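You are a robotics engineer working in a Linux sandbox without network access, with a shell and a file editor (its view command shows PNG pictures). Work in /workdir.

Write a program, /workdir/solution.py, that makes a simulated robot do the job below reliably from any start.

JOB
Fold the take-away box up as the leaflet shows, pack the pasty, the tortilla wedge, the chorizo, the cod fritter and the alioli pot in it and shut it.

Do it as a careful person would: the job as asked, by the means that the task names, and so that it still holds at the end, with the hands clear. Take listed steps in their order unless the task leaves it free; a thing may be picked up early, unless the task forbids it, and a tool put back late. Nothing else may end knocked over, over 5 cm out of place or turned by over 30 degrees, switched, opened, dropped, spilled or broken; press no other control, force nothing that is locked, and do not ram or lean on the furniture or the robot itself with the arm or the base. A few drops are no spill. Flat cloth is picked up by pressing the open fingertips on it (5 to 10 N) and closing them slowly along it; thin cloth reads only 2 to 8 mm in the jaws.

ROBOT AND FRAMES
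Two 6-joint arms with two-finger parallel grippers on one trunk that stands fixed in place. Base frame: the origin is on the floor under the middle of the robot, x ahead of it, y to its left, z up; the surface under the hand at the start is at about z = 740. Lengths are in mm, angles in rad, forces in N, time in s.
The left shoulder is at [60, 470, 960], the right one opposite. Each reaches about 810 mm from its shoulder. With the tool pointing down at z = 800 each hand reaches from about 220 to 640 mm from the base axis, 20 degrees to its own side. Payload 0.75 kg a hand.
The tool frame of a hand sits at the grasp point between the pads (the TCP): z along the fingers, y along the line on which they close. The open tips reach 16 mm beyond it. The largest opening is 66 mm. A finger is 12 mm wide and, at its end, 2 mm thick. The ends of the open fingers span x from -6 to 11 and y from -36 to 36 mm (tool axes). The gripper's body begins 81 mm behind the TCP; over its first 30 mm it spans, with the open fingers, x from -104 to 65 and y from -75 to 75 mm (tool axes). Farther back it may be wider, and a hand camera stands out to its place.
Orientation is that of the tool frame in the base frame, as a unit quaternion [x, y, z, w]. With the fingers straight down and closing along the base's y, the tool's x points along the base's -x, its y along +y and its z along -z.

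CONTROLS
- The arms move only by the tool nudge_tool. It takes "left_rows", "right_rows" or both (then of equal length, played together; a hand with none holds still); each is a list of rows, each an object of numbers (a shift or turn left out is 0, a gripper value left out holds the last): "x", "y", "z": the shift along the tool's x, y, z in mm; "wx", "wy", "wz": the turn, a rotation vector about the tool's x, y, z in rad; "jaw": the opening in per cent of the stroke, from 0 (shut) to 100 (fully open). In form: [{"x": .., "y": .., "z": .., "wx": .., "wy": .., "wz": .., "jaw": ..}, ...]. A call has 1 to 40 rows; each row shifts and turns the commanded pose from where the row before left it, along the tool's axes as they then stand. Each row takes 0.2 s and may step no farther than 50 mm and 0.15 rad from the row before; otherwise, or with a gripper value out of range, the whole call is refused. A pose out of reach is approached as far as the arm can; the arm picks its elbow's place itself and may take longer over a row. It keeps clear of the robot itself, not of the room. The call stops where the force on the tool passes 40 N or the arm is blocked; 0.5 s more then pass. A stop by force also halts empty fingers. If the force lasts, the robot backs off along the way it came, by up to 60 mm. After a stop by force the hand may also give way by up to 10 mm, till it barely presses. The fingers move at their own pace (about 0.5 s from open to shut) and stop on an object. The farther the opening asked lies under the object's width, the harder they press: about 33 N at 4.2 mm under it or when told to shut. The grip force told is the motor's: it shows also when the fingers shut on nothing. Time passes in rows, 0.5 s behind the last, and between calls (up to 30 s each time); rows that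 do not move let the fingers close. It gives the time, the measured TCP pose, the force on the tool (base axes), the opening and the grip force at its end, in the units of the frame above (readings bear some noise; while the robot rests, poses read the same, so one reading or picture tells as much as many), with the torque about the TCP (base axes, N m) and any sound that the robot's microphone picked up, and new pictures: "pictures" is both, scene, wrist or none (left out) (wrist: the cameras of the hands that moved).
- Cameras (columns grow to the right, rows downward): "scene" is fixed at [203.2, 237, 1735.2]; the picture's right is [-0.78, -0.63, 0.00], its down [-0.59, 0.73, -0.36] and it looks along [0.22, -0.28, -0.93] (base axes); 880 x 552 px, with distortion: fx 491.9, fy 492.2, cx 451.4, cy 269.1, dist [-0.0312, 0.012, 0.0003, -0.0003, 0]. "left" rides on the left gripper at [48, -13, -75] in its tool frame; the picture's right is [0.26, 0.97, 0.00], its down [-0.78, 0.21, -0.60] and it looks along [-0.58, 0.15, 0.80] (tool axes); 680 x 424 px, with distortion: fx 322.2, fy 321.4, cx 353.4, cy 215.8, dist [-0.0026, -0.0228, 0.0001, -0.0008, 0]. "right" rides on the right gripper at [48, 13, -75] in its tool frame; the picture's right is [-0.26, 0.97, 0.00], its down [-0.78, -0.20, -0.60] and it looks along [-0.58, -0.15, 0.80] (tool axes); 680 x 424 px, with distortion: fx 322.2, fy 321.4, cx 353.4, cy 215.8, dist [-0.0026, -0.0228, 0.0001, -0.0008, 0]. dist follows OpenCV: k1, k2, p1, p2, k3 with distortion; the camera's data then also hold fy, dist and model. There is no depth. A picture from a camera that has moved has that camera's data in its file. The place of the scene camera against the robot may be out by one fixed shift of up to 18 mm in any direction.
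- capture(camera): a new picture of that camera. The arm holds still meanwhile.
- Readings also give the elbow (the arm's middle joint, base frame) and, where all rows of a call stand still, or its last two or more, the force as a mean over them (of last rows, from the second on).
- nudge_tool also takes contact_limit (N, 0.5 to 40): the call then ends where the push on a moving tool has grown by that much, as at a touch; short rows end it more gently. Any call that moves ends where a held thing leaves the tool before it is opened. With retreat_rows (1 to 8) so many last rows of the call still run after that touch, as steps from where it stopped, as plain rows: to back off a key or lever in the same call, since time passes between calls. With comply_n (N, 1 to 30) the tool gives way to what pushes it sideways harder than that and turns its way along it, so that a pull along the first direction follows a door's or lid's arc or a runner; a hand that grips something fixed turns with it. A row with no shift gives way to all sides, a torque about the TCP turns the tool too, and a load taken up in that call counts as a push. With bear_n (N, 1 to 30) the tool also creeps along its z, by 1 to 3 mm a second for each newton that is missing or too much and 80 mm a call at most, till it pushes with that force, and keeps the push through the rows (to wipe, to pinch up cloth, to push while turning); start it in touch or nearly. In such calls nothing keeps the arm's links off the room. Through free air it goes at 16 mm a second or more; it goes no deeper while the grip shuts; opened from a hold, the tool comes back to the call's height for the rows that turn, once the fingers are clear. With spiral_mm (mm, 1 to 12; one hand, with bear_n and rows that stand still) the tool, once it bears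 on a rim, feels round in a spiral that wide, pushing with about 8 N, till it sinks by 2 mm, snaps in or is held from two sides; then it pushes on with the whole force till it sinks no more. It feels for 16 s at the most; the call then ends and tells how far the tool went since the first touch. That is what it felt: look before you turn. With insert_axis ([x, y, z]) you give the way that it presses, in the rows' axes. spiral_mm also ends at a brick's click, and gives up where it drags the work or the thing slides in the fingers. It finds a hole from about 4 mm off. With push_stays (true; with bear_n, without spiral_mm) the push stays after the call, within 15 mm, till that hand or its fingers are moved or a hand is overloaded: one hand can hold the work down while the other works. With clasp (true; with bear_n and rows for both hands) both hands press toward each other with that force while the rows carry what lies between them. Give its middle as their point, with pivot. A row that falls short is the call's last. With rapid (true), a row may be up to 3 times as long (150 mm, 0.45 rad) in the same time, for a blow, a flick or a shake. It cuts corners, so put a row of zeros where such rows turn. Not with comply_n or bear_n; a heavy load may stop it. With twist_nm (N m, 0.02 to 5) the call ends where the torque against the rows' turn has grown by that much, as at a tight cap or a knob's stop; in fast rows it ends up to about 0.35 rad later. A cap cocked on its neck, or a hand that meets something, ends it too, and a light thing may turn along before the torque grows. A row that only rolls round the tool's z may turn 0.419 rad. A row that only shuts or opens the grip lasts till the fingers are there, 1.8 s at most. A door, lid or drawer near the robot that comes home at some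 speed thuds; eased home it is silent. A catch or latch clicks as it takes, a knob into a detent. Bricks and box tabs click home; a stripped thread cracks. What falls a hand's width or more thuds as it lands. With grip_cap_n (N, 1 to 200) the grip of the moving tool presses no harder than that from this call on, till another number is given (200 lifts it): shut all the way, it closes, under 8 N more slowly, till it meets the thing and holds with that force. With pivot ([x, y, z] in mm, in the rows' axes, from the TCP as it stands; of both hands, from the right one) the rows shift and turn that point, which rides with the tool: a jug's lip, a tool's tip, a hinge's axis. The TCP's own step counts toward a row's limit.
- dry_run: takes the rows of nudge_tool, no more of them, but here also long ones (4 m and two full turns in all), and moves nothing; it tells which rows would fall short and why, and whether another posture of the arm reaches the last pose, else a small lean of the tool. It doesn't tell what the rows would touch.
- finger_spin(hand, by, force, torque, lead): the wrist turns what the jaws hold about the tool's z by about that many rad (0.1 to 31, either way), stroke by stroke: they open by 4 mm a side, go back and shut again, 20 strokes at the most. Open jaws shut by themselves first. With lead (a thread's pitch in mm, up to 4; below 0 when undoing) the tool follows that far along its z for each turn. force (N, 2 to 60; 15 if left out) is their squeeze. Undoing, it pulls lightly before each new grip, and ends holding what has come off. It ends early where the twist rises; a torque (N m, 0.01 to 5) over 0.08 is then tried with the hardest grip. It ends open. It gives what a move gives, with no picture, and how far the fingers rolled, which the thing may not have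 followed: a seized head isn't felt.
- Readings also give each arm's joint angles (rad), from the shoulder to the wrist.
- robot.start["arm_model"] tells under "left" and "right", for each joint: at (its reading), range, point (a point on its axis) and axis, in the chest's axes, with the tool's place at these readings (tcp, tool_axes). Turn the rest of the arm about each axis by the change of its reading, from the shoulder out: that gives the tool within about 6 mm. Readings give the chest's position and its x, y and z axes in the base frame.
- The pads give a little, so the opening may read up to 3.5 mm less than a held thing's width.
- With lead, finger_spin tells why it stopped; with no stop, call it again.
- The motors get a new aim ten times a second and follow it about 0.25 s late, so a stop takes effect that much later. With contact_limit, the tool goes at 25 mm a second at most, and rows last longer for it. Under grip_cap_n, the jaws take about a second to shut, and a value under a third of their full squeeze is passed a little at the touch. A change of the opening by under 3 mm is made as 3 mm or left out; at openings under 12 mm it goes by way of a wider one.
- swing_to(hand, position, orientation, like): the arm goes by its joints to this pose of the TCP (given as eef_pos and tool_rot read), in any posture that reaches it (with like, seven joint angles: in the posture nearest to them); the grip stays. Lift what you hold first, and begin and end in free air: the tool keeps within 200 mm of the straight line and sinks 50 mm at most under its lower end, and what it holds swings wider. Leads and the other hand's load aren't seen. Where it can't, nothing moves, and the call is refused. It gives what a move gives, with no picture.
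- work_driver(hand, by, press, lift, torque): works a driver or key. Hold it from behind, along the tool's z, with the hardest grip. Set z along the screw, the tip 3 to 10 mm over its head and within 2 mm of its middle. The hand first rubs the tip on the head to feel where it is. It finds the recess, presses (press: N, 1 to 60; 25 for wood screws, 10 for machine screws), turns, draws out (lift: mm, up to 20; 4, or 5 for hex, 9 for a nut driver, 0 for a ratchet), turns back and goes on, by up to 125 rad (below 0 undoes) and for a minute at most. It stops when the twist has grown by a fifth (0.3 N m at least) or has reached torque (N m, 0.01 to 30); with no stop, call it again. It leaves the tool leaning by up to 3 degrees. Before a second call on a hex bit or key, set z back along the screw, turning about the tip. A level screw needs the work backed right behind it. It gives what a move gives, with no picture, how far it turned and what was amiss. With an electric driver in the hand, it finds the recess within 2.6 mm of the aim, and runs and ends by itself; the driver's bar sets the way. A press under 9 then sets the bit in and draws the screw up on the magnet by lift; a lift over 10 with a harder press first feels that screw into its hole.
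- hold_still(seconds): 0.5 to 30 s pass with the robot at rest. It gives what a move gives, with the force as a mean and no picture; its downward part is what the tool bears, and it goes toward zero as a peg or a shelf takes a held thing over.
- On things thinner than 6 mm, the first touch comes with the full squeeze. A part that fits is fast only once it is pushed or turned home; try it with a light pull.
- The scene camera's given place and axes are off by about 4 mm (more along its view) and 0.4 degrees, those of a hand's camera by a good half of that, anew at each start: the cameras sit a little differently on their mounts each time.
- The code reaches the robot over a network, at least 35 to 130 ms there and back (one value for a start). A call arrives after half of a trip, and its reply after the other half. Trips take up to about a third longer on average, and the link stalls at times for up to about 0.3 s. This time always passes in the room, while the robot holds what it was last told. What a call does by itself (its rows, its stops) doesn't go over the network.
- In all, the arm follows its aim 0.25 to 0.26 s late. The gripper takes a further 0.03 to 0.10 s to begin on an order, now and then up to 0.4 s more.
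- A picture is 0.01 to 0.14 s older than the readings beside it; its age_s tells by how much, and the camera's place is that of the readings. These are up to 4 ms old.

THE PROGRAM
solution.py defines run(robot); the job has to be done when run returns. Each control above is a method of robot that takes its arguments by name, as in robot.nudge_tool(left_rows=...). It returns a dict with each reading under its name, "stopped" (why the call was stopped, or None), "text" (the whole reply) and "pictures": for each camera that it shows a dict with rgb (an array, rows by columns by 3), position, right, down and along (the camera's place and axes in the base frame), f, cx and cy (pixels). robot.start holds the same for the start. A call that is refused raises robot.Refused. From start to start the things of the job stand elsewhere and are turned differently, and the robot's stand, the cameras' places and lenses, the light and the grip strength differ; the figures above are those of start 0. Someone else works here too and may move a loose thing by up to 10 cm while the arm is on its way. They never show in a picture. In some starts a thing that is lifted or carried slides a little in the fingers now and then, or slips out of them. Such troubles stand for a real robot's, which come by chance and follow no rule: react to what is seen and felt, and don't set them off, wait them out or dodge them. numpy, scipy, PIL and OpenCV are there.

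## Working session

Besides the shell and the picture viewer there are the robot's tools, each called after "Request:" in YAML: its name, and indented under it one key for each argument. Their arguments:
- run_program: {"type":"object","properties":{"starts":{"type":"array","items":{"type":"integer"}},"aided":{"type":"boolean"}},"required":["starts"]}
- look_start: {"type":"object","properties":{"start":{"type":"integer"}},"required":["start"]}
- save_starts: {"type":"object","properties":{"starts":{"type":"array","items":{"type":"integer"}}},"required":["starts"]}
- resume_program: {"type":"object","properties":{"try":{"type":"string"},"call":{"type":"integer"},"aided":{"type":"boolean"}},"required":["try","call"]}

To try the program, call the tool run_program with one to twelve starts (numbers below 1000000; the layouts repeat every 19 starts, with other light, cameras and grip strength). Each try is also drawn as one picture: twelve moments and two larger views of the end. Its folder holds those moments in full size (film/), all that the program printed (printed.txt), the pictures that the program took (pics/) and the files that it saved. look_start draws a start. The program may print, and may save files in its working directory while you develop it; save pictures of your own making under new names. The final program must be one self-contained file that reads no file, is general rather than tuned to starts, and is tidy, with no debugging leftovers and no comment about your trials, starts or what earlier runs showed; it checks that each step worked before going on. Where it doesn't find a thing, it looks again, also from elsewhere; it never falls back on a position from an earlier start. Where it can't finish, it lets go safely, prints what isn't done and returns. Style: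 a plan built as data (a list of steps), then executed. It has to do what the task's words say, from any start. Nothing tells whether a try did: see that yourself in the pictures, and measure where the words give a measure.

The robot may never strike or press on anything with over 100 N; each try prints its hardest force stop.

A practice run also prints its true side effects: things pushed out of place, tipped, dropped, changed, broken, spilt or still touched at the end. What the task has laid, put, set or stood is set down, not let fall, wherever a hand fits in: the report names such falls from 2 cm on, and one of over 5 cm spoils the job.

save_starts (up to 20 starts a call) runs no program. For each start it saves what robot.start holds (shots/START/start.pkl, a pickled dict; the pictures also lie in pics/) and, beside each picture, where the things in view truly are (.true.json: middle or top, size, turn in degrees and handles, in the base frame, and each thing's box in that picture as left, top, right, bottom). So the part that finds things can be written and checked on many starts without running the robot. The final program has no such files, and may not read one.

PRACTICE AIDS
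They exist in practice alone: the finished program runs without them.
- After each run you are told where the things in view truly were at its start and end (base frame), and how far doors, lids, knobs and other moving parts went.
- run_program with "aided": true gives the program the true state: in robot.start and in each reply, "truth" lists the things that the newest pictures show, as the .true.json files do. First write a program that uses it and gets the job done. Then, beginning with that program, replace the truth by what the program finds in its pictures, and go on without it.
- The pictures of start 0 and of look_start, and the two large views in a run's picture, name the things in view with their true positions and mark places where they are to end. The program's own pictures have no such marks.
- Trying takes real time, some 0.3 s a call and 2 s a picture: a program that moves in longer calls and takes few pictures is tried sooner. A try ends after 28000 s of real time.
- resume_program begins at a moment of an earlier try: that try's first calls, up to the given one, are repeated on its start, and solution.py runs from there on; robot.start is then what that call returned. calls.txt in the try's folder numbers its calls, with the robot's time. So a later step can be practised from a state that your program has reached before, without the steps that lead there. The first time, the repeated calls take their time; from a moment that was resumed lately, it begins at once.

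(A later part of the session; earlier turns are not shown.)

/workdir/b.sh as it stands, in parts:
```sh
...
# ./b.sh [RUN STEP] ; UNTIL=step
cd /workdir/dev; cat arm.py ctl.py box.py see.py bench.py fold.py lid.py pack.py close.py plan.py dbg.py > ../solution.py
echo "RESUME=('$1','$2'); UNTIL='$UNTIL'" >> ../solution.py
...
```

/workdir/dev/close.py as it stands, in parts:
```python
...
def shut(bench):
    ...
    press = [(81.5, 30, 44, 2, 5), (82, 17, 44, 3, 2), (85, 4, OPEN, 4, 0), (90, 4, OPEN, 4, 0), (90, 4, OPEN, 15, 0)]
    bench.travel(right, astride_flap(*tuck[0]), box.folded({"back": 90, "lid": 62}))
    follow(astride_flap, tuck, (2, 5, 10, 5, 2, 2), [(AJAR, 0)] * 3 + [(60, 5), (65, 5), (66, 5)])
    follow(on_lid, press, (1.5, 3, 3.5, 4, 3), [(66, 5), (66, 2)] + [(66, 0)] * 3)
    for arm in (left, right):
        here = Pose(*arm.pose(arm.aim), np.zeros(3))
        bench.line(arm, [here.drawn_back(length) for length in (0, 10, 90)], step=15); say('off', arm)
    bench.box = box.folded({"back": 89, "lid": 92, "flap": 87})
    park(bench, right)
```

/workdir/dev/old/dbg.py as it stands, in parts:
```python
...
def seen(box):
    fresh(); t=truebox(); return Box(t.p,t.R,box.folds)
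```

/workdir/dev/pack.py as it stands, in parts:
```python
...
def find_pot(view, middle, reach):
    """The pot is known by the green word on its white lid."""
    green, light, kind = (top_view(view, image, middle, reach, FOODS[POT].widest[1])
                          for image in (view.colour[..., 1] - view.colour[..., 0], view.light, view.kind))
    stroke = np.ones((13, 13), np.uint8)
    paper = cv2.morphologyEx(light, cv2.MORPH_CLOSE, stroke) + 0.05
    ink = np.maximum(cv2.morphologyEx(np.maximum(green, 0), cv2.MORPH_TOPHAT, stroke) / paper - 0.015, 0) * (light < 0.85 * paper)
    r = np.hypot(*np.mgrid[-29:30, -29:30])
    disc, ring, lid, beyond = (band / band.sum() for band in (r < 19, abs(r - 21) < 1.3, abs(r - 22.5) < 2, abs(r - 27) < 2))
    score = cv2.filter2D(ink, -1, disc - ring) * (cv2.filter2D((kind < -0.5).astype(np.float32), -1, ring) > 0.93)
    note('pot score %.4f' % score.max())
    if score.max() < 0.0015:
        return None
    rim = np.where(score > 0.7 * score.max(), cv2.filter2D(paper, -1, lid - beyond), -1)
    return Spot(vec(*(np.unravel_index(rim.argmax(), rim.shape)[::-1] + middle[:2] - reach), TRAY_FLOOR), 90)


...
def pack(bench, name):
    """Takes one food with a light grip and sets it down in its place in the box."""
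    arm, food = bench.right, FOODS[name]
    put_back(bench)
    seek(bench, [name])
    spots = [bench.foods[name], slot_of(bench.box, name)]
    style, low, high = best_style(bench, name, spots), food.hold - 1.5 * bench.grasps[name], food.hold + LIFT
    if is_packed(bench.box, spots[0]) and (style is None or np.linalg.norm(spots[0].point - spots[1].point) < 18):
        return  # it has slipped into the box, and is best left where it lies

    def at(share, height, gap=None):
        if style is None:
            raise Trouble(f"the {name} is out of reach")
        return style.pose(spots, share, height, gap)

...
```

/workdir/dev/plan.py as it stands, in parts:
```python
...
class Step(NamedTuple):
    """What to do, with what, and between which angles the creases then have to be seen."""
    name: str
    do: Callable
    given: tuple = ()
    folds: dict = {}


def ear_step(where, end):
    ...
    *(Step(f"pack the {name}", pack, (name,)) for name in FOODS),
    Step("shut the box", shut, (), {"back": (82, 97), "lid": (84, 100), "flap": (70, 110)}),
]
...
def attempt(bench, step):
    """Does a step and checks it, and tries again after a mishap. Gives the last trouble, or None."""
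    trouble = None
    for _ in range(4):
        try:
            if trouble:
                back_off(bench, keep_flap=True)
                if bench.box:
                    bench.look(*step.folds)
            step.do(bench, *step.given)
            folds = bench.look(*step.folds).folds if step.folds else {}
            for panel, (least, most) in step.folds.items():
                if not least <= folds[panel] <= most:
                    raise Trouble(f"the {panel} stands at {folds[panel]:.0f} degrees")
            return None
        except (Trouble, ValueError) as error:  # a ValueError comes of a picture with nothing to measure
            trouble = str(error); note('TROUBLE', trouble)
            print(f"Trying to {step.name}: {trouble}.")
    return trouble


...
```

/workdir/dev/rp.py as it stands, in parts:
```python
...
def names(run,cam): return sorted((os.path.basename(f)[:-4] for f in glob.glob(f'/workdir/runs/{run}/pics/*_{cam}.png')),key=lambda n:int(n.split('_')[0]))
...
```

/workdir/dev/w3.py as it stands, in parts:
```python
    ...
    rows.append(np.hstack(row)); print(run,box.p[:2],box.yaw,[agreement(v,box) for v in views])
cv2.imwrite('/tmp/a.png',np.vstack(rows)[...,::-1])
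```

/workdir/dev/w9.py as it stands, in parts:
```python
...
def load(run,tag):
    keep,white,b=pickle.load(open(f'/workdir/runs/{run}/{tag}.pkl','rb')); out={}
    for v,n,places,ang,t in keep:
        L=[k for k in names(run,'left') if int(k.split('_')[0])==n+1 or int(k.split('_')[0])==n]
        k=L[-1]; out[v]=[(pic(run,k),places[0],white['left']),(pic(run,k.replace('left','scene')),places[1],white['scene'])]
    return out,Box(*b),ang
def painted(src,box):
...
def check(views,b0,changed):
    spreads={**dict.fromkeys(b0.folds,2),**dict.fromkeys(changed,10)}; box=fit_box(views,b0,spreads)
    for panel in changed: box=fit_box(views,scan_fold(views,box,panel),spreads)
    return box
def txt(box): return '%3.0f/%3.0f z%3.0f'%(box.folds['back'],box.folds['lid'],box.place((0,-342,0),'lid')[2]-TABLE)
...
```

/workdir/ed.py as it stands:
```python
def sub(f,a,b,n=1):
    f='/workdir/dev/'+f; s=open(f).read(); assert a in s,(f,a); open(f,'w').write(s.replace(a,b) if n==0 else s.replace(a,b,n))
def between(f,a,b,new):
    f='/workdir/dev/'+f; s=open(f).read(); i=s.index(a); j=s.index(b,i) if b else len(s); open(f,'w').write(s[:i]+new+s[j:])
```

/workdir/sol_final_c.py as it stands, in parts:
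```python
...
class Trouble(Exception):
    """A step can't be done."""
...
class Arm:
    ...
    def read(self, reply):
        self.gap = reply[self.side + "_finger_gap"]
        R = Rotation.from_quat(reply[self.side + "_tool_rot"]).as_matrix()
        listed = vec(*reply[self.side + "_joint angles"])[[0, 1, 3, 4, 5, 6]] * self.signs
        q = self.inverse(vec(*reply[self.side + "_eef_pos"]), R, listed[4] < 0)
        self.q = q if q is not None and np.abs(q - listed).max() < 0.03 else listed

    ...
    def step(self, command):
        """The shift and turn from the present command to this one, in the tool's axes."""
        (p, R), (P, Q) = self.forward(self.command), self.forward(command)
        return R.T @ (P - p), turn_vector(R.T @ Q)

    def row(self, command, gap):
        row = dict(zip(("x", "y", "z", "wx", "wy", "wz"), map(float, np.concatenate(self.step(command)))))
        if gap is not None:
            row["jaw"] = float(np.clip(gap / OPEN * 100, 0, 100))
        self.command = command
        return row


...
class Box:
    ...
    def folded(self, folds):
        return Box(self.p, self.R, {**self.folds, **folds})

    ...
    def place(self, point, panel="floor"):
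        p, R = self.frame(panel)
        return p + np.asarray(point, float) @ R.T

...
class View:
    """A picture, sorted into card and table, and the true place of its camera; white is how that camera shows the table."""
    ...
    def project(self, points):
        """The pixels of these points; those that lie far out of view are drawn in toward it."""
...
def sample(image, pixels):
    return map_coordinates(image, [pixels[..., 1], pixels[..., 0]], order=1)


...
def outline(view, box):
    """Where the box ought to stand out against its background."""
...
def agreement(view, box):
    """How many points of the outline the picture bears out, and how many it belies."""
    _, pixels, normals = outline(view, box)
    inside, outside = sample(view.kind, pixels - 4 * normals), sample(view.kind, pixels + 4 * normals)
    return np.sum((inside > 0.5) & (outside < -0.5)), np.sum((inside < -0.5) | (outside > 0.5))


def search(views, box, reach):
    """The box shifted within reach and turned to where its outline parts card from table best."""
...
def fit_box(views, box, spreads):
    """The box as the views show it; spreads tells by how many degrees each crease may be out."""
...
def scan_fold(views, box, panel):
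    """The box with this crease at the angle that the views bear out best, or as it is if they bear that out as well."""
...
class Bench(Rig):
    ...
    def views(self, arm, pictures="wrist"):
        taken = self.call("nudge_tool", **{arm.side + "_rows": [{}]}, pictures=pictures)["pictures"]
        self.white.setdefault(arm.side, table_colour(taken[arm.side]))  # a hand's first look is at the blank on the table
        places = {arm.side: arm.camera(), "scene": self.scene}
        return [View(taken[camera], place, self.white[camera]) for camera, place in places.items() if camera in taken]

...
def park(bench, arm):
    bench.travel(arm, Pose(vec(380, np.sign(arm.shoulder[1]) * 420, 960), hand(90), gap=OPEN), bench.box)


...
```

```bash
cd /workdir/dev; python3 - <<'E'
s=open('w9.py').read()
a=s.index("    for v,n,places"); b=s.index("    return out")
s=s[:a]+"""    for (v,n,places,ang,t),k in zip(keep,names(run,'left')[-6:-1] if tag=='shut' else names(run,'left')[-12:-7]):
        assert np.linalg.norm(pic(run,k)['position']-places[0][0])<45,(run,k)
        out[v]=[(pic(run,k),places[0],white['left']),(pic(run,k.replace('left','scene')),places[1],white['scene'])]
"""+s[b:]
open('w9.py','w').write(s)
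E
export OMP_NUM_THREADS=1 OPENBLAS_NUM_THREADS=1; (python3 w9.py 0 > /tmp/o0 & python3 w9.py 1 > /tmp/o1; wait); echo "(400,100,68),(360,135,45),(360,135,35),(360,180,45),(360,160,45)"; sort -t'|' -k2,2 -k1,1 /tmp/o0 /tmp/o1
```

```text
(400,100,68),(360,135,45),(360,135,35),(360,180,45),(360,160,45)
415 | ajar |  90/ 79 z 91 |  89/ 80 z 87 |  89/ 81 z 87 |  92/ 76 z 93 |  93/ 76 z 88
417 | ajar |  88/ 80 z 91 |  89/ 80 z 87 |  87/ 82 z 86 |  87/ 82 z 87 |  84/ 85 z 88
421 | ajar |  75/ 91 z 96 |  92/ 78 z 86 |  91/ 79 z 86 |  89/ 80 z 87 |  90/ 80 z 86
422 | ajar |  79/ 88 z 93 |  81/ 88 z 88 |  81/ 88 z 88 |  80/ 89 z 86 |  83/ 86 z 88
424 | ajar |  90/ 79 z 87 |  85/ 84 z 86 |  84/ 87 z 83 |  89/ 80 z 86 |  88/ 81 z 87
425 | ajar |  88/ 79 z 93 |  87/ 82 z 88 |  87/ 83 z 87 |  85/ 81 z 96 |  85/ 84 z 89
426 | ajar |  85/ 82 z 95 |  88/ 81 z 88 |  84/ 85 z 88 |  91/ 78 z 88 |  89/ 80 z 88
427 | ajar |  89/ 79 z 91 |  88/ 82 z 86 |  88/ 81 z 86 |  83/ 82 z101 |  84/ 85 z 86
428 | ajar |  87/ 80 z 94 |  87/ 82 z 89 |  85/ 84 z 89 |  87/ 82 z 87 |  88/ 82 z 87
429 | ajar |  88/ 80 z 91 |  89/ 80 z 87 |  88/ 81 z 86 |  91/ 78 z 87 |  90/ 79 z 87
415 | shut |  88/ 92 z 51 |  88/ 92 z 50 |  87/ 90 z 59 |  92/ 92 z 37 |  92/ 92 z 36
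417 | shut |  88/ 86 z 70 |  88/ 89 z 62 |  87/ 90 z 58 |  85/ 93 z 55 |  85/ 94 z 55
421 | shut |  88/ 92 z 51 |  88/ 92 z 50 | 105/ 75 z 49 |  88/ 91 z 54 |  87/ 93 z 50
422 | shut |  80/ 92 z 77 |  83/ 94 z 58 |  83/ 95 z 56 |  83/ 96 z 56 |  83/ 95 z 56
424 | shut |  84/ 88 z 77 | 105/ 75 z 53 | 104/ 75 z 53 |  87/ 92 z 54 |  88/ 91 z 54
425 | shut |  88/ 92 z 50 |  87/ 91 z 57 |  87/ 91 z 58 |  84/ 94 z 55 |  85/ 93 z 56
426 | shut |  89/ 92 z 48 |  88/ 90 z 56 |  84/ 95 z 55 |  89/ 90 z 54 |  89/ 90 z 54
427 | shut |  89/ 92 z 48 |  89/ 91 z 51 |  89/ 91 z 51 |  85/ 94 z 55 |  85/ 95 z 52
428 | shut |  87/ 92 z 56 |  86/ 92 z 59 |  84/ 93 z 59 |  88/ 91 z 57 |  88/ 91 z 56
429 | shut |  90/ 92 z 46 |  88/ 90 z 57 |  94/ 85 z 56 |  90/ 89 z 54 |  90/ 90 z 54
```

```bash
cd /workdir && python3 - <<'E'
from ed import *
sub('close.py','''    park(bench, right)''','''    bench.vantage = 360, 165, 45  # low down, where the slope of the lid shows
    park(bench, right)


def check_lid(box):
    """The outline of the shut box tells the height of the lid's front edge far better than the angle of either crease."""
    gape = box.place((0, -342, 0), "lid")[2] - box.place((0, 150, 0), "front")[2]
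    if gape > 22:
        raise Trouble(f"the lid gapes by {gape:.0f} mm")''')
sub('plan.py','''    """What to do, with what, and between which angles the creases then have to be seen."""''','''    """What to do, with what, between which angles the creases then have to be seen, and what else to check on the box."""''')
sub('plan.py','''    folds: dict = {}
''','''    folds: dict = {}
    check: Callable = None
''')
sub('plan.py','''{"back": (82, 97), "lid": (84, 100), "flap": (70, 110)}),''','''dict.fromkeys(("back", "lid", "flap"), (70, 110)), check_lid),''')
sub('plan.py','''            return None
        except''','''            if step.check:
                step.check(bench.box)
            return None
        except''')
sub('plan.py','for _ in range(4):','for _ in range(6):')
sub('pack.py','food.hold - 1.5 * bench.grasps[name]','food.hold - 1.5 * min(bench.grasps[name], 3)')
E
cd dev; cat > w10.py <<'E'
import sys
exec(open('w9.py').read().rsplit("if __name__=='__main__':",1)[0])
def look(views,b0,changed):
    for lost in (False, True):
        spreads = {**dict.fromkeys(b0.folds, 7 if lost else 2), **dict.fromkeys(changed, 10)}
        box = fit_box(views, search(views, b0, 140) if lost else b0, spreads)
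        for panel in changed: box = fit_box(views, scan_fold(views, box, panel), spreads)
        a,b = np.sum([agreement(view, box) for view in views], 0)
        if a > 80 and b < 0.12 * a: break
    return box,f'{"L" if lost else " "}{a:3d}/{b:<2d}'
for run in sorted(os.path.basename(r) for r in glob.glob('/workdir/runs/118_start*'))[int(sys.argv[1])::2]:
  for tag in ('ajar','shut'):
    if run.endswith('422') and tag=='ajar': continue
    S,b0,ang=load(run,tag); A=[]
    for v,src in S.items():
        if v[1]<150 and (v[1]>100 or tag=='shut'): continue
        box,s=look([View(*s) for s in src],b0.folded({'back':89,'lid':92,'flap':87}),('back','lid','flap')); A.append(txt(box)+' f%.0f '%box.folds['flap']+s+' %s'%np.round(box.p[:2]))
    print(run[9:],tag+' %.0f/%.0f'%(ang['back'],ang['lid']),*A,sep=' | ',flush=True)
E
export OMP_NUM_THREADS=1 OPENBLAS_NUM_THREADS=1; (python3 w10.py 0 > /tmp/o0 & python3 w10.py 1 > /tmp/o1; wait); sort -t'|' -k2,2 -k1,1 /tmp/o0 /tmp/o1; cat moves.py | head -20; for s in 421 424 426; do python3 moves.py 118_start$s | grep -i tray | head -5; done
```

```text
417 | ajar 50/43 |  44/ 50 z227 f75  319/4  [376.  19.] |  48/ 45 z230 f87  350/0  [376.  22.] |  45/ 49 z228 f117  332/12 [376.  20.]
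421 | ajar 50/44 |  49/ 45 z230 f78  189/0  [374.  22.] |  52/ 42 z232 f74  265/4  [375.  24.] |  53/ 42 z232 f74  235/4  [375.  24.]
429 | ajar 51/44 |  47/ 48 z228 f74 L294/2  [376.  18.] |  50/ 44 z230 f76  321/0  [376.  21.] |  49/ 45 z230 f76  309/8  [376.  20.]
415 | ajar 51/45 |  48/ 48 z229 f75  339/1  [375.  19.] |  52/ 44 z231 f75  357/6  [376.  22.] |  48/ 48 z229 f77 L356/4  [376.  20.]
426 | ajar 51/45 |  49/ 47 z229 f76  329/0  [376.  19.] |  52/ 44 z231 f74  323/3  [376.  21.] |  51/ 45 z230 f74  314/7  [376.  20.]
427 | ajar 51/46 |  51/ 46 z230 f77  210/3  [379.  18.] |  52/ 45 z230 f86  243/5  [379.  19.] |  27/ 70 z214 f91 L234/57 [379.   7.]
428 | ajar 51/46 |  49/ 48 z229 f69  298/2  [379.  19.] |  50/ 47 z229 f77  351/7  [380.  19.] |  48/ 49 z228 f70 L336/4  [379.  18.]
424 | ajar 52/45 | -49/140 z158 f64 L200/70 [379.  18.] |  54/ 43 z232 f71  241/4  [380.  24.] |  51/ 45 z230 f73  240/5  [380.  22.]
425 | ajar 52/45 |  49/ 48 z229 f77  331/2  [378.  20.] |  50/ 47 z230 f83  367/3  [378.  20.] |  48/ 49 z228 f74 L333/5  [378.  19.]
415 | shut 87/92 |  92/ 92 z 37 f87  313/3  [377.  24.] |  92/ 92 z 36 f87  358/5  [377.  24.]
421 | shut 87/92 |  88/ 91 z 54 f87  303/1  [376.  24.] |  87/ 93 z 50 f87  293/33 [380.  23.]
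424 | shut 87/92 |  87/ 92 z 53 f87 L295/58 [385.  22.] |  88/ 91 z 54 f87  279/28 [385.  22.]
417 | shut 87/93 |  85/ 93 z 55 f87  312/1  [376.  17.] |  85/ 94 z 55 f87  280/0  [376.  17.]
425 | shut 87/93 |  84/ 94 z 55 f87  352/2  [377.  14.] |  85/ 93 z 56 f87  327/1  [377.  15.]
426 | shut 87/93 |  89/ 90 z 54 f87  336/2  [376.  19.] |  89/ 90 z 54 f87  351/2  [375.  18.]
428 | shut 87/93 |  88/ 91 z 57 f87  371/2  [380.  17.] |  88/ 91 z 56 f87  335/2  [380.  17.]
429 | shut 87/93 |  90/ 89 z 54 f87  326/2  [376.  19.] |  90/ 90 z 54 f87  348/2  [376.  19.]
422 | shut 88/94 |  83/ 96 z 56 f87  372/9  [378.  -5.] |  83/ 95 z 56 f87  324/2  [378.  -5.]
427 | shut 88/94 |  85/ 94 z 55 f87  245/7  [378.  11.] |  85/ 95 z 52 f87  252/14 [382.  11.]
"""python3 moves.py RUN.. : when did things other than the box move"""
import pickle,sys,numpy as np
for run in sys.argv[1:]:
    L=pickle.load(open(f'/workdir/runs/{run}/log.pkl','rb')); M=pickle.load(open(f'/workdir/runs/{run}/marks.pkl','rb')); M={pickle.loads(v)['n']:k for k,v in M.items()}; last={}; out=[]
    for n,(name,k,r) in enumerate(L,1):
        for t in r.get('truth',[]):
            if t['name'].startswith('take-away'): continue
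            c=np.array(t['centre']); o=last.get(t['name'])
            st=M[max(m for m in M if m<n)]
            if o is not None and np.linalg.norm(c-o[0])>3 and t['name'] not in st: out.append(f"{t['name']} #{o[1]}-{n} ({st[:18]}) {np.round(c-o[0]).astype(int)}")
            last[t['name']]=(c,n)
    print(run,*out[:12],sep='\n   ')
   black order tray #303-304 (pack the pasty) [6 0 0]
   black order tray #357-358 (pack the cod fritt) [6 2 0]
   black order tray #324-325 (pack the pasty) [-6 -1  0]
   black order tray #375-376 (pack the tortilla ) [-4  0  0]
   black order tray #410-411 (pack the cod fritt) [3 1 0]
   black order tray #411-412 (pack the cod fritt) [-4 -1  0]
   black order tray #355-356 (pack the cod fritt) [6 1 0]
```

```bash
cd /workdir/dev; cat > w11.py <<'E'
import sys
exec(open('w9.py').read().rsplit("if __name__=='__main__':",1)[0])
rows=[]
for run,v in (('118_start424',(360,180,45)),('118_start421',(360,160,45))):
    S,b0,ang=load(run,'shut'); views=[View(*s) for s in S[v]]; box=check(views,b0,('back','lid','flap')); row=[]
    for w,s in zip(views,S[v]):
        c=w.project(box.place((0,0,30))).astype(int); r=150 if w is views[0] else 90
        k=np.repeat((w.kind[...,None]*127+128).astype(np.uint8),3,2); im=s[0]['rgb']
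        _,px,nm=outline(w,box); i,o=sample(w.kind,px-4*nm),sample(w.kind,px+4*nm)
        for (x,y),a,b in zip(px,i,o): cv2.circle(k,(int(x),int(y)),1,(255,0,0) if a<-.5 else (255,0,255) if b>.5 else (0,200,0),-1)
        for a in (im,k): row.append(cv2.resize(np.pad(a,((r,r),(r,r),(0,0)))[c[1]:c[1]+2*r,c[0]:c[0]+2*r],(380,380)))
    rows.append(np.hstack(row)); print([agreement(w,box) for w in views])
cv2.imwrite('/tmp/a.png',np.vstack(rows)[...,::-1])
E
python3 w11.py
```

```text
[(np.int64(113), np.int64(17)), (np.int64(170), np.int64(28))]
[(np.int64(133), np.int64(33)), (np.int64(160), np.int64(0))]
```

View /tmp/a.png

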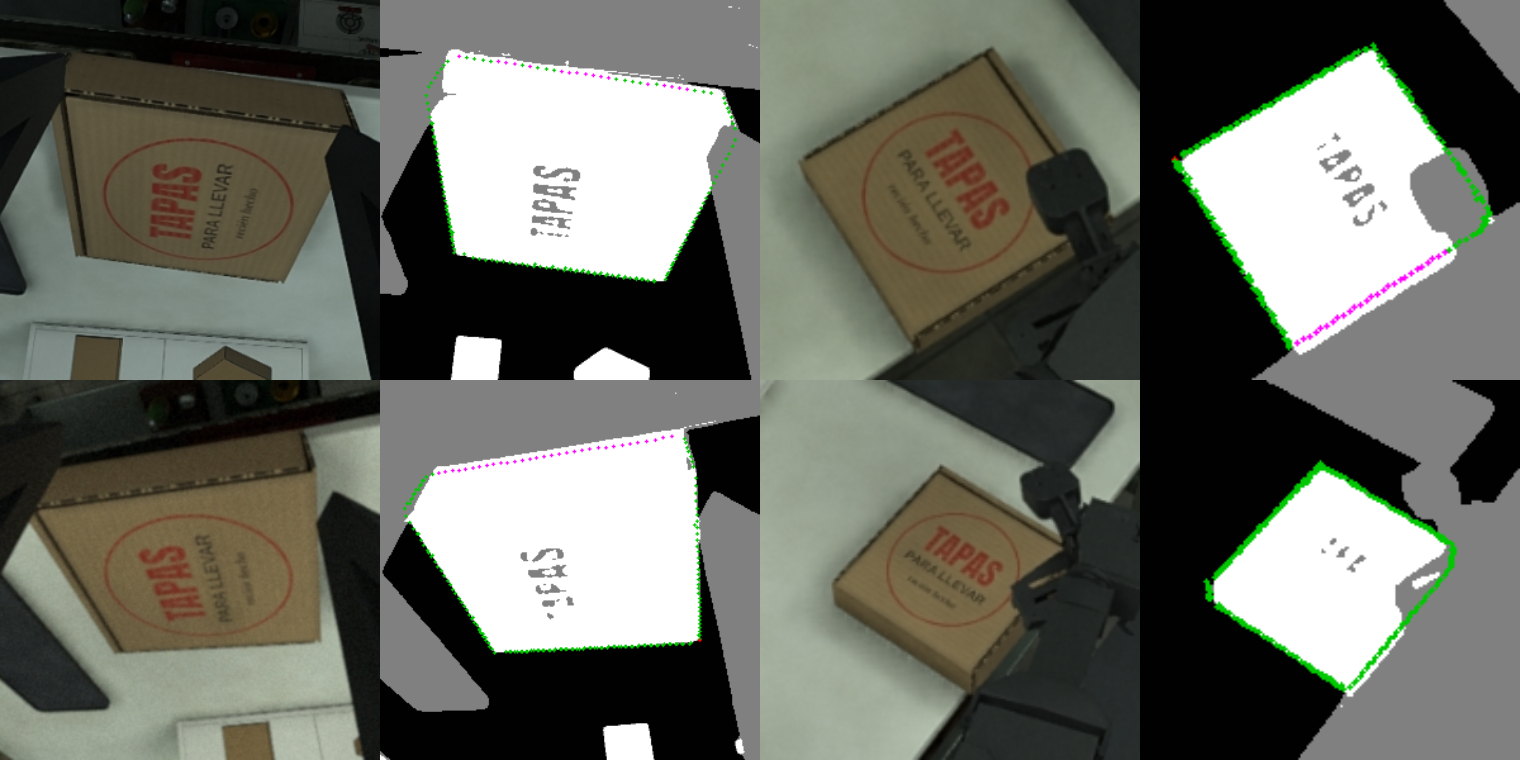

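```bash
cd /workdir && python3 - <<'E'
from ed import *
sub('close.py','360, 165, 45','360, 160, 45'); sub('close.py','gape > 22','gape > 26')
E
sed -n "/== pack the chorizo/,/== pack the cod/p" runs/118_start428/log.txt | grep -E "food|close|TROUBLE" | cut -c1-230 | head; echo; sed -n "/== pack the pasty/,/== pack the tort/p" runs/118_start424/log.txt | grep -E "food|STOP|HEARD|shut|lifted|over|TROUBLE" | sed 's/box \[.*|/|/; s/blob.*food/food/' | cut -c1-150 | head -24; grep -h "close" runs/118_start*/log.txt | grep -o "blob [^;]*\(pasty\|wedge\|chorizo\|fritter\) [0-9]*;   close.*" | awk '{print $(NF-5),$0}' | grep -o "[a-z]* [0-9]*;   close [a-z]*" | sort | uniq -c
```

```text
blob 80 25 0.17 chorizo 1; blob 55 38 0.54 cod fritter 1; blob 59 40 0.57 cod fritter 1;   food chorizo [ 452.9 -202. ] 84 d [0.9 3. ] 0 z 756
blob 81 26 0.17 chorizo 0; blob 48 40 0.54 cod fritter 3;   food chorizo [ 453.6 -201.4] 84 d [1.6 3.6] 0 z 756
  close chorizo None
TROUBLE the chorizo is no longer under the hand
blob 80 26 0.17 chorizo 0; blob 56 39 0.54 cod fritter 1; blob 60 39 0.57 cod fritter 2;   food chorizo [ 400.9 -190.7] 86 d [-0.1  2.3] 1 z 756
blob 81 26 0.17 chorizo 0;   food chorizo [ 401.7 -190. ] 85 d [0.7 3. ] 0 z 756
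blob 80 26 0.17 chorizo 0;   close chorizo [ 0.1 -0.3  0. ]
blob 82 33 0.68 tortilla wedge 3; blob 62 40 0.56 cod fritter 2; blob 79 26 0.18 chorizo 0;   food chorizo [374.7  12.9] 88 d [-0.3  3.9] 0 z 755

food pasty [ 382.1 -251.5] 94 d [4.1 3.5] -0 z 754
food pasty [ 382.4 -248.9] 95 d [4.4 6.1] 1 z 754
  shut #297 | gap 37.7 F [0 0 5] gf 4 err [-1 -2 -1]
   STOP #298 stopped in row 6 (right hand): the held thing left the tool; the commanded pose is now the measured one
TROUBLE stopped in row 6 (right hand): the held thing left the tool; the commanded pose is now the measured one
food pasty [ 382.4 -251. ] 94 d [4.4 3. ] -0 z 754
food pasty [ 383.4 -248.6] 94 d [5.4 5.4] 0 z 754
  shut #325 | gap 37.8 F [-3 -2  6] gf 4 err [ 2 -2  0]
  lifted #326 | gap 37.8 F [-1  0 -6] gf 4 err [ 1 -1  0]
   STOP #327 stopped in row 11 (right hand): the held thing left the tool; the commanded pose is now the measured one
TROUBLE stopped in row 11 (right hand): the held thing left the tool; the commanded pose is now the measured one
food pasty [ 368.3 -172.1] 102 d [4.3 0.9] 9 z 758
food pasty [ 368.3 -172.6] 91 d [4.3 0.4] -2 z 758
  shut #358 | gap 37.2 F [1 0 2] gf 3 err [-1 -1 -2]
  lifted #359 | gap 37.1 F [ 0  0 -6] gf 3 err [1 0 0]
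  over #360 | gap 37.1 F [ -6 -10   0] gf 3 err [ 0  0 -1]
food pasty [329.1  -6.7] 89 d [2.1 6.3] 2 z 753
     10 chorizo 0;   close chorizo
      7 fritter 0;   close cod
      3 fritter 1;   close cod
     12 pasty 1;   close pasty
      1 pasty 1;   close tortilla
      2 pasty 2;   close tortilla
      2 wedge 0;   close tortilla
      4 wedge 1;   close tortilla
      1 wedge 2;   close tortilla
```

```bash
cd /workdir && python3 final.py && cp solution.py sol_final_d.py && diff sol_final_c.py sol_final_d.py; python3 -c "
import ast;ast.parse(open('solution.py').read()); ns={}; exec(open('solution.py').read(),ns); print(ns['PLAN'][-1])"; awk 'length>140' solution.py | wc -l
```

```text
undefined set() unused {'run'}
attributes never read set() | lines 1842 longest 137 semicolons ['fit first tells how each arm truly stands against its readings. PLAN, at the end, lists the steps; each is checked,', '    The origin is the middle of the floor; y points to the front wall and x to the far side.', '    The fresh crease is stiff and needs a deep grip; a shallow one then leaves the hand room to fold it all the way.']
1474a1475,1479
> def vividness(view):
>     """Over 0.25 for food and mostly under 0.2 for card. Sheen pales a food's tint, but its red stays as far above its blue."""
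>     return np.maximum(view.tint, 0.62 * cv2.GaussianBlur(view.colour[..., 0] - view.colour[..., 2], (0, 0), 1.0))
> 
> 
1477c1482
<     coloured = ((view.tint > 0.2) & (cv2.GaussianBlur(view.colour[..., 0], (0, 0), 1.0) > 0.25)).astype(np.float32)
---
>     coloured = ((vividness(view) > 0.2) & (cv2.GaussianBlur(view.colour[..., 0], (0, 0), 1.0) > 0.25)).astype(np.float32)
1500,1501c1505,1506
<     hues, tints = (top_view(view, image, middle, reach, FOODS[name].widest[1])
<                    for image in ((green - blue) / np.maximum(red - blue, 0.05), view.tint))
---
>     hues, vivid = (top_view(view, image, middle, reach, FOODS[name].widest[1])
>                    for image in ((green - blue) / np.maximum(red - blue, 0.05), vividness(view)))
1506c1511
<         dull = max(0.255 - np.median(tints[cells[:, 1], cells[:, 0]]), 0) / 0.011  # as card is
---
>         dull = max(0.255 - np.median(vivid[cells[:, 1], cells[:, 0]]), 0) / 0.011  # as card is
1590c1595
<     style, low, high = best_style(bench, name, spots), food.hold - 1.5 * bench.grasps[name], food.hold + LIFT
---
>     style, low, high = best_style(bench, name, spots), food.hold - 1.5 * min(bench.grasps[name], 3), food.hold + LIFT
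1730a1736
>     bench.vantage = 360, 160, 45  # low down, where the slope of the lid shows
1733a1740,1746
> def check_lid(box):
>     """The outline of the shut box tells the height of the lid's front edge far better than the angle of either crease."""
>     gape = box.place((0, -342, 0), "lid")[2] - box.place((0, 150, 0), "front")[2]
>     if gape > 26:
>         raise Trouble(f"the lid gapes by {gape:.0f} mm")
> 
> 
1737c1750
<     """What to do, with what, and between which angles the creases then have to be seen."""
---
>     """What to do, with what, between which angles the creases then have to be seen, and what else to check on the box."""
1741a1755
>     check: Callable = None
1772c1786
<     Step("shut the box", shut, (), {"back": (82, 97), "lid": (84, 100), "flap": (70, 110)}),
---
>     Step("shut the box", shut, (), dict.fromkeys(("back", "lid", "flap"), (70, 110)), check_lid),
1800c1814
<     for _ in range(4):
---
>     for _ in range(6):
1810a1825,1826
>             if step.check:
>                 step.check(bench.box)
Step(name='shut the box', do=<function shut at 0x7f98856ec360>, given=(), folds={'back': (70, 110), 'lid': (70, 110), 'flap': (70, 110)}, check=<function check_lid at 0x7f98856ec400>)
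0
```

Request:
run_program:
  starts: [500,501,502,503,504,505,506,507,508,509,510,511]

```text
start 500: the program ran to its end; ended at 1212 s after 443 calls; force stops 0; side effects: none; picture: runs/119_start500/film.png
truly, at the start (base frame, mm): take-away box middle [506.0, 285.0, 741.0], turned 178.0 degrees; pasty middle [378.0, -255.0, 754.0], turned -86.0 degrees; take-away box inside top [506.0, 284.0, 743.0], turned 178.0 degrees; tortilla wedge middle [440.0, -255.0, 757.0], turned -90.0 degrees; chorizo middle [502.0, -255.0, 756.0], turned -96.0 degrees; cod fritter middle [560.0, -255.0, 758.0], turned -82.0 degrees; alioli pot middle [622.0, -255.0, 759.0], turned -90.0 degrees; black order tray middle [500.0, -255.0, 746.0], turned -90.0 degrees; take-away box right lid wing middle [387.0, 40.0, 741.0], turned to 0.0 degrees (shut 90.0, open 0.0); take-away box lid flap middle [494.0, -77.0, 741.0], turned to 0.0 degrees (shut 90.0, open 0.0); take-away box right back ear middle [381.0, 164.0, 741.0], turned to 0.0 degrees (shut 90.0, open 0.0); take-away box lid middle [497.0, 39.0, 741.0], turned to 0.0 degrees (shut 90.0, open 0.0); take-away box back wall middle [502.0, 160.0, 741.0], turned to -0.0 degrees (shut 90.0, open 0.0); take-away box right side middle [385.0, 290.0, 741.0], turned to 0.0 degrees (shut 90.0, open 0.0)
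truly, at the end (base frame, mm): take-away box middle [375.0, 16.0, 741.0], turned -2.0 degrees; take-away box inside top [375.0, 17.0, 743.0], turned -2.0 degrees; take-away box lid middle [375.0, 23.0, 789.0], turned to 93.1 degrees (shut 90.0, open 0.0); take-away box left lid wing middle [285.0, 23.0, 770.0], turned to 94.8 degrees (shut 90.0, open 0.0); take-away box left side middle [278.0, 20.0, 766.0], turned to 89.5 degrees (shut 90.0, open 0.0); take-away box back wall middle [379.0, 118.0, 766.0], turned to 87.4 degrees (shut 90.0, open 0.0); take-away box wall top middle [371.0, -83.0, 790.0], turned to 81.6 degrees (shut 90.0, open 0.0); black order tray middle [493.0, -255.0, 746.0], turned -90.0 degrees; take-away box right lid wing middle [466.0, 16.0, 770.0], turned to 91.4 degrees (shut 90.0, open 0.0); take-away box lid flap middle [371.0, -74.0, 768.0], turned to 86.6 degrees (shut 90.0, open 0.0); take-away box inner wall middle [371.0, -79.0, 767.0], turned to 97.4 degrees (shut 90.0, open 0.0); take-away box right side middle [471.0, 12.0, 766.0], turned to 89.5 degrees (shut 90.0, open 0.0); take-away box front wall middle [371.0, -86.0, 766.0], turned to 89.5 degrees (shut 90.0, open 0.0); burger press plunger middle [660.0, -670.0, 1042.0], slid to -0.0 (shut 0.0, open 85.0)
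truly, parts that move: take-away box right lid wing turns from 90 (shut) to 0 (open) degrees: 0 at the start, 0 to 159.4 on the way, 91.4 at the end; take-away box lid flap turns from 90 (shut) to 0 (open) degrees: 0 at the start, -9.9 to 136.3 on the way, 86.6 at the end; take-away box right back ear turns from 90 (shut) to 0 (open) degrees: 0 at the start, -8 to 151.6 on the way, 89.4 at the end; take-away box lid turns from 90 (shut) to 0 (open) degrees: 0 at the start, 0 to 93.1 on the way, 93.1 at the end; take-away box back wall turns from 90 (shut) to 0 (open) degrees: -0 at the start, -1.1 to 90.5 on the way, 87.4 at the end; take-away box right side turns from 90 (shut) to 0 (open) degrees: 0 at the start, 0 to 139.7 on the way, 89.5 at the end; take-away box front wall turns from 90 (shut) to 0 (open) degrees: -0 at the start, -0.1 to 91 on the way, 89.5 at the end; take-away box wall top turns from 90 (shut) to 0 (open) degrees: -0 at the start, -0 to 123.5 on the way, 81.6 at the end
Trying to pack the tortilla wedge: the tortilla wedge is no longer under the hand.
The box is folded, packed and shut.

start 501: the program ran to its end; ended at 1170 s after 419 calls; force stops 0; side effects: none; picture: runs/119_start501/film.png
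truly, at the start (base frame, mm): take-away box middle [505.0, 225.0, 741.0], turned 166.0 degrees; pasty middle [328.0, -305.0, 754.0], turned -86.0 degrees; take-away box inside top [504.0, 224.0, 743.0], turned 166.0 degrees; tortilla wedge middle [390.0, -305.0, 757.0], turned -90.0 degrees; chorizo middle [452.0, -305.0, 756.0], turned -96.0 degrees; cod fritter middle [510.0, -305.0, 758.0], turned -82.0 degrees; alioli pot middle [572.0, -305.0, 759.0], turned -90.0 degrees; take-away box right lid wing middle [335.0, 11.0, 741.0], turned to 0.0 degrees (shut 90.0, open 0.0); take-away box right back ear middle [357.0, 134.0, 741.0], turned to 0.0 degrees (shut 90.0, open 0.0); take-away box lid middle [443.0, -13.0, 741.0], turned to 0.0 degrees (shut 90.0, open 0.0); take-away box lid flap middle [414.0, -125.0, 741.0], turned to 0.0 degrees (shut 90.0, open 0.0); black order tray middle [450.0, -305.0, 746.0], turned -90.0 degrees; take-away box back wall middle [473.0, 104.0, 741.0], turned to -0.0 degrees (shut 90.0, open 0.0); take-away box left lid wing middle [550.0, -44.0, 741.0], turned to 0.0 degrees (shut 90.0, open 0.0); take-away box right side middle [388.0, 255.0, 741.0], turned to 0.0 degrees (shut 90.0, open 0.0); take-away box left back ear middle [590.0, 74.0, 741.0], turned to 0.0 degrees (shut 90.0, open 0.0)
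truly, at the end (base frame, mm): take-away box inside top [373.0, 25.0, 743.0], turned -1.0 degrees; take-away box left side middle [277.0, 26.0, 766.0], turned to 89.5 degrees (shut 90.0, open 0.0); take-away box left lid wing middle [283.0, 29.0, 767.0], turned to 95.0 degrees (shut 90.0, open 0.0); take-away box lid middle [373.0, 30.0, 786.0], turned to 94.0 degrees (shut 90.0, open 0.0); take-away box back wall middle [376.0, 126.0, 766.0], turned to 87.9 degrees (shut 90.0, open 0.0); black order tray middle [451.0, -305.0, 746.0], turned -90.0 degrees; take-away box wall top middle [371.0, -75.0, 790.0], turned to 82.6 degrees (shut 90.0, open 0.0); take-away box lid flap middle [371.0, -67.0, 763.0], turned to 85.8 degrees (shut 90.0, open 0.0); take-away box inner wall middle [371.0, -71.0, 767.0], turned to 96.5 degrees (shut 90.0, open 0.0); take-away box front wall middle [371.0, -78.0, 766.0], turned to 89.4 degrees (shut 90.0, open 0.0); take-away box right lid wing middle [465.0, 25.0, 767.0], turned to 89.8 degrees (shut 90.0, open 0.0); take-away box right side middle [470.0, 21.0, 766.0], turned to 89.5 degrees (shut 90.0, open 0.0)
truly, parts that move: take-away box right lid wing turns from 90 (shut) to 0 (open) degrees: 0 at the start, 0 to 155.8 on the way, 89.8 at the end; take-away box right back ear turns from 90 (shut) to 0 (open) degrees: 0 at the start, -7.9 to 154.5 on the way, 89.5 at the end; take-away box lid turns from 90 (shut) to 0 (open) degrees: 0 at the start, 0 to 94 on the way, 94 at the end; take-away box lid flap turns from 90 (shut) to 0 (open) degrees: 0 at the start, -9 to 137.1 on the way, 85.8 at the end; take-away box back wall turns from 90 (shut) to 0 (open) degrees: -0 at the start, -0.4 to 90.5 on the way, 87.9 at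 the end; take-away box left lid wing turns from 90 (shut) to 0 (open) degrees: 0 at the start, 0 to 161 on the way, 95 at the end; take-away box right side turns from 90 (shut) to 0 (open) degrees: 0 at the start, 0 to 139.7 on the way, 89.5 at the end; take-away box left back ear turns from 90 (shut) to 0 (open) degrees: 0 at the start, -1 to 148.1 on the way, 89.7 at the end
The box is folded, packed and shut.

start 502: the program ran to its end; ended at 1142 s after 423 calls; force stops 0; side effects: none; picture: runs/119_start502/film.png
truly, at the start (base frame, mm): take-away box middle [466.0, 279.0, 741.0], turned -174.0 degrees; pasty middle [278.0, -255.0, 754.0], turned -86.0 degrees; take-away box inside top [466.0, 277.0, 743.0], turned -174.0 degrees; tortilla wedge middle [340.0, -255.0, 757.0], turned -90.0 degrees; chorizo middle [402.0, -255.0, 756.0], turned -96.0 degrees; cod fritter middle [460.0, -255.0, 758.0], turned -82.0 degrees; alioli pot middle [522.0, -255.0, 759.0], turned -90.0 degrees; black order tray middle [400.0, -255.0, 746.0], turned -90.0 degrees; take-away box right back ear middle [359.0, 142.0, 741.0], turned to 0.0 degrees (shut 90.0, open 0.0); take-away box right lid wing middle [381.0, 19.0, 741.0], turned to 0.0 degrees (shut 90.0, open 0.0); take-away box right side middle [346.0, 267.0, 741.0], turned to 0.0 degrees (shut 90.0, open 0.0); take-away box lid flap middle [503.0, -81.0, 741.0], turned to 0.0 degrees (shut 90.0, open 0.0); take-away box back wall middle [479.0, 154.0, 741.0], turned to -0.0 degrees (shut 90.0, open 0.0); take-away box lid middle [491.0, 34.0, 741.0], turned to 0.0 degrees (shut 90.0, open 0.0); take-away box right front ear middle [333.0, 393.0, 741.0], turned to -0.0 degrees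 (shut 90.0, open 0.0); burger press plunger middle [560.0, -670.0, 1042.0], slid to -0.0 (shut 0.0, open 85.0)
truly, at the end (base frame, mm): take-away box left lid wing middle [284.0, 31.0, 768.0], turned to 94.9 degrees (shut 90.0, open 0.0); take-away box left side middle [278.0, 27.0, 766.0], turned to 89.5 degrees (shut 90.0, open 0.0); take-away box lid middle [375.0, 31.0, 787.0], turned to 93.3 degrees (shut 90.0, open 0.0); take-away box back wall middle [377.0, 127.0, 766.0], turned to 88.2 degrees (shut 90.0, open 0.0); black order tray middle [398.0, -255.0, 746.0], turned -90.0 degrees; take-away box wall top middle [372.0, -74.0, 790.0], turned to 82.5 degrees (shut 90.0, open 0.0); take-away box lid flap middle [372.0, -66.0, 765.0], turned to 86.6 degrees (shut 90.0, open 0.0); take-away box inner wall middle [372.0, -70.0, 767.0], turned to 96.6 degrees (shut 90.0, open 0.0); take-away box front wall middle [371.0, -77.0, 766.0], turned to 89.4 degrees (shut 90.0, open 0.0); burger press plunger middle [560.0, -670.0, 1042.0], slid to -0.0 (shut 0.0, open 85.0); take-away box right side middle [471.0, 21.0, 766.0], turned to 89.5 degrees (shut 90.0, open 0.0)
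truly, parts that move: take-away box right back ear turns from 90 (shut) to 0 (open) degrees: 0 at the start, -9.5 to 147.1 on the way, 89.5 at the end; take-away box right lid wing turns from 90 (shut) to 0 (open) degrees: 0 at the start, 0 to 161.4 on the way, 95.2 at the end; take-away box right side turns from 90 (shut) to 0 (open) degrees: 0 at the start, 0 to 140.5 on the way, 89.5 at the end; take-away box lid flap turns from 90 (shut) to 0 (open) degrees: 0 at the start, -10.2 to 136.5 on the way, 86.6 at the end; take-away box back wall turns from 90 (shut) to 0 (open) degrees: -0 at the start, -0.1 to 90.5 on the way, 88.2 at the end; take-away box lid turns from 90 (shut) to 0 (open) degrees: 0 at the start, 0 to 93.3 on the way, 93.3 at the end; take-away box right front ear turns from 90 (shut) to 0 (open) degrees: -0 at the start, -9.2 to 154.8 on the way, 89.6 at the end; burger press plunger slides from 0 (shut) to 85 (open) mm: -0 at the start, -0 to -0 on the way, -0 at the end
The box is folded, packed and shut.

start 503: the program ran to its end; ended at 1154 s after 432 calls; force stops 0; side effects: none; picture: runs/119_start503/film.png
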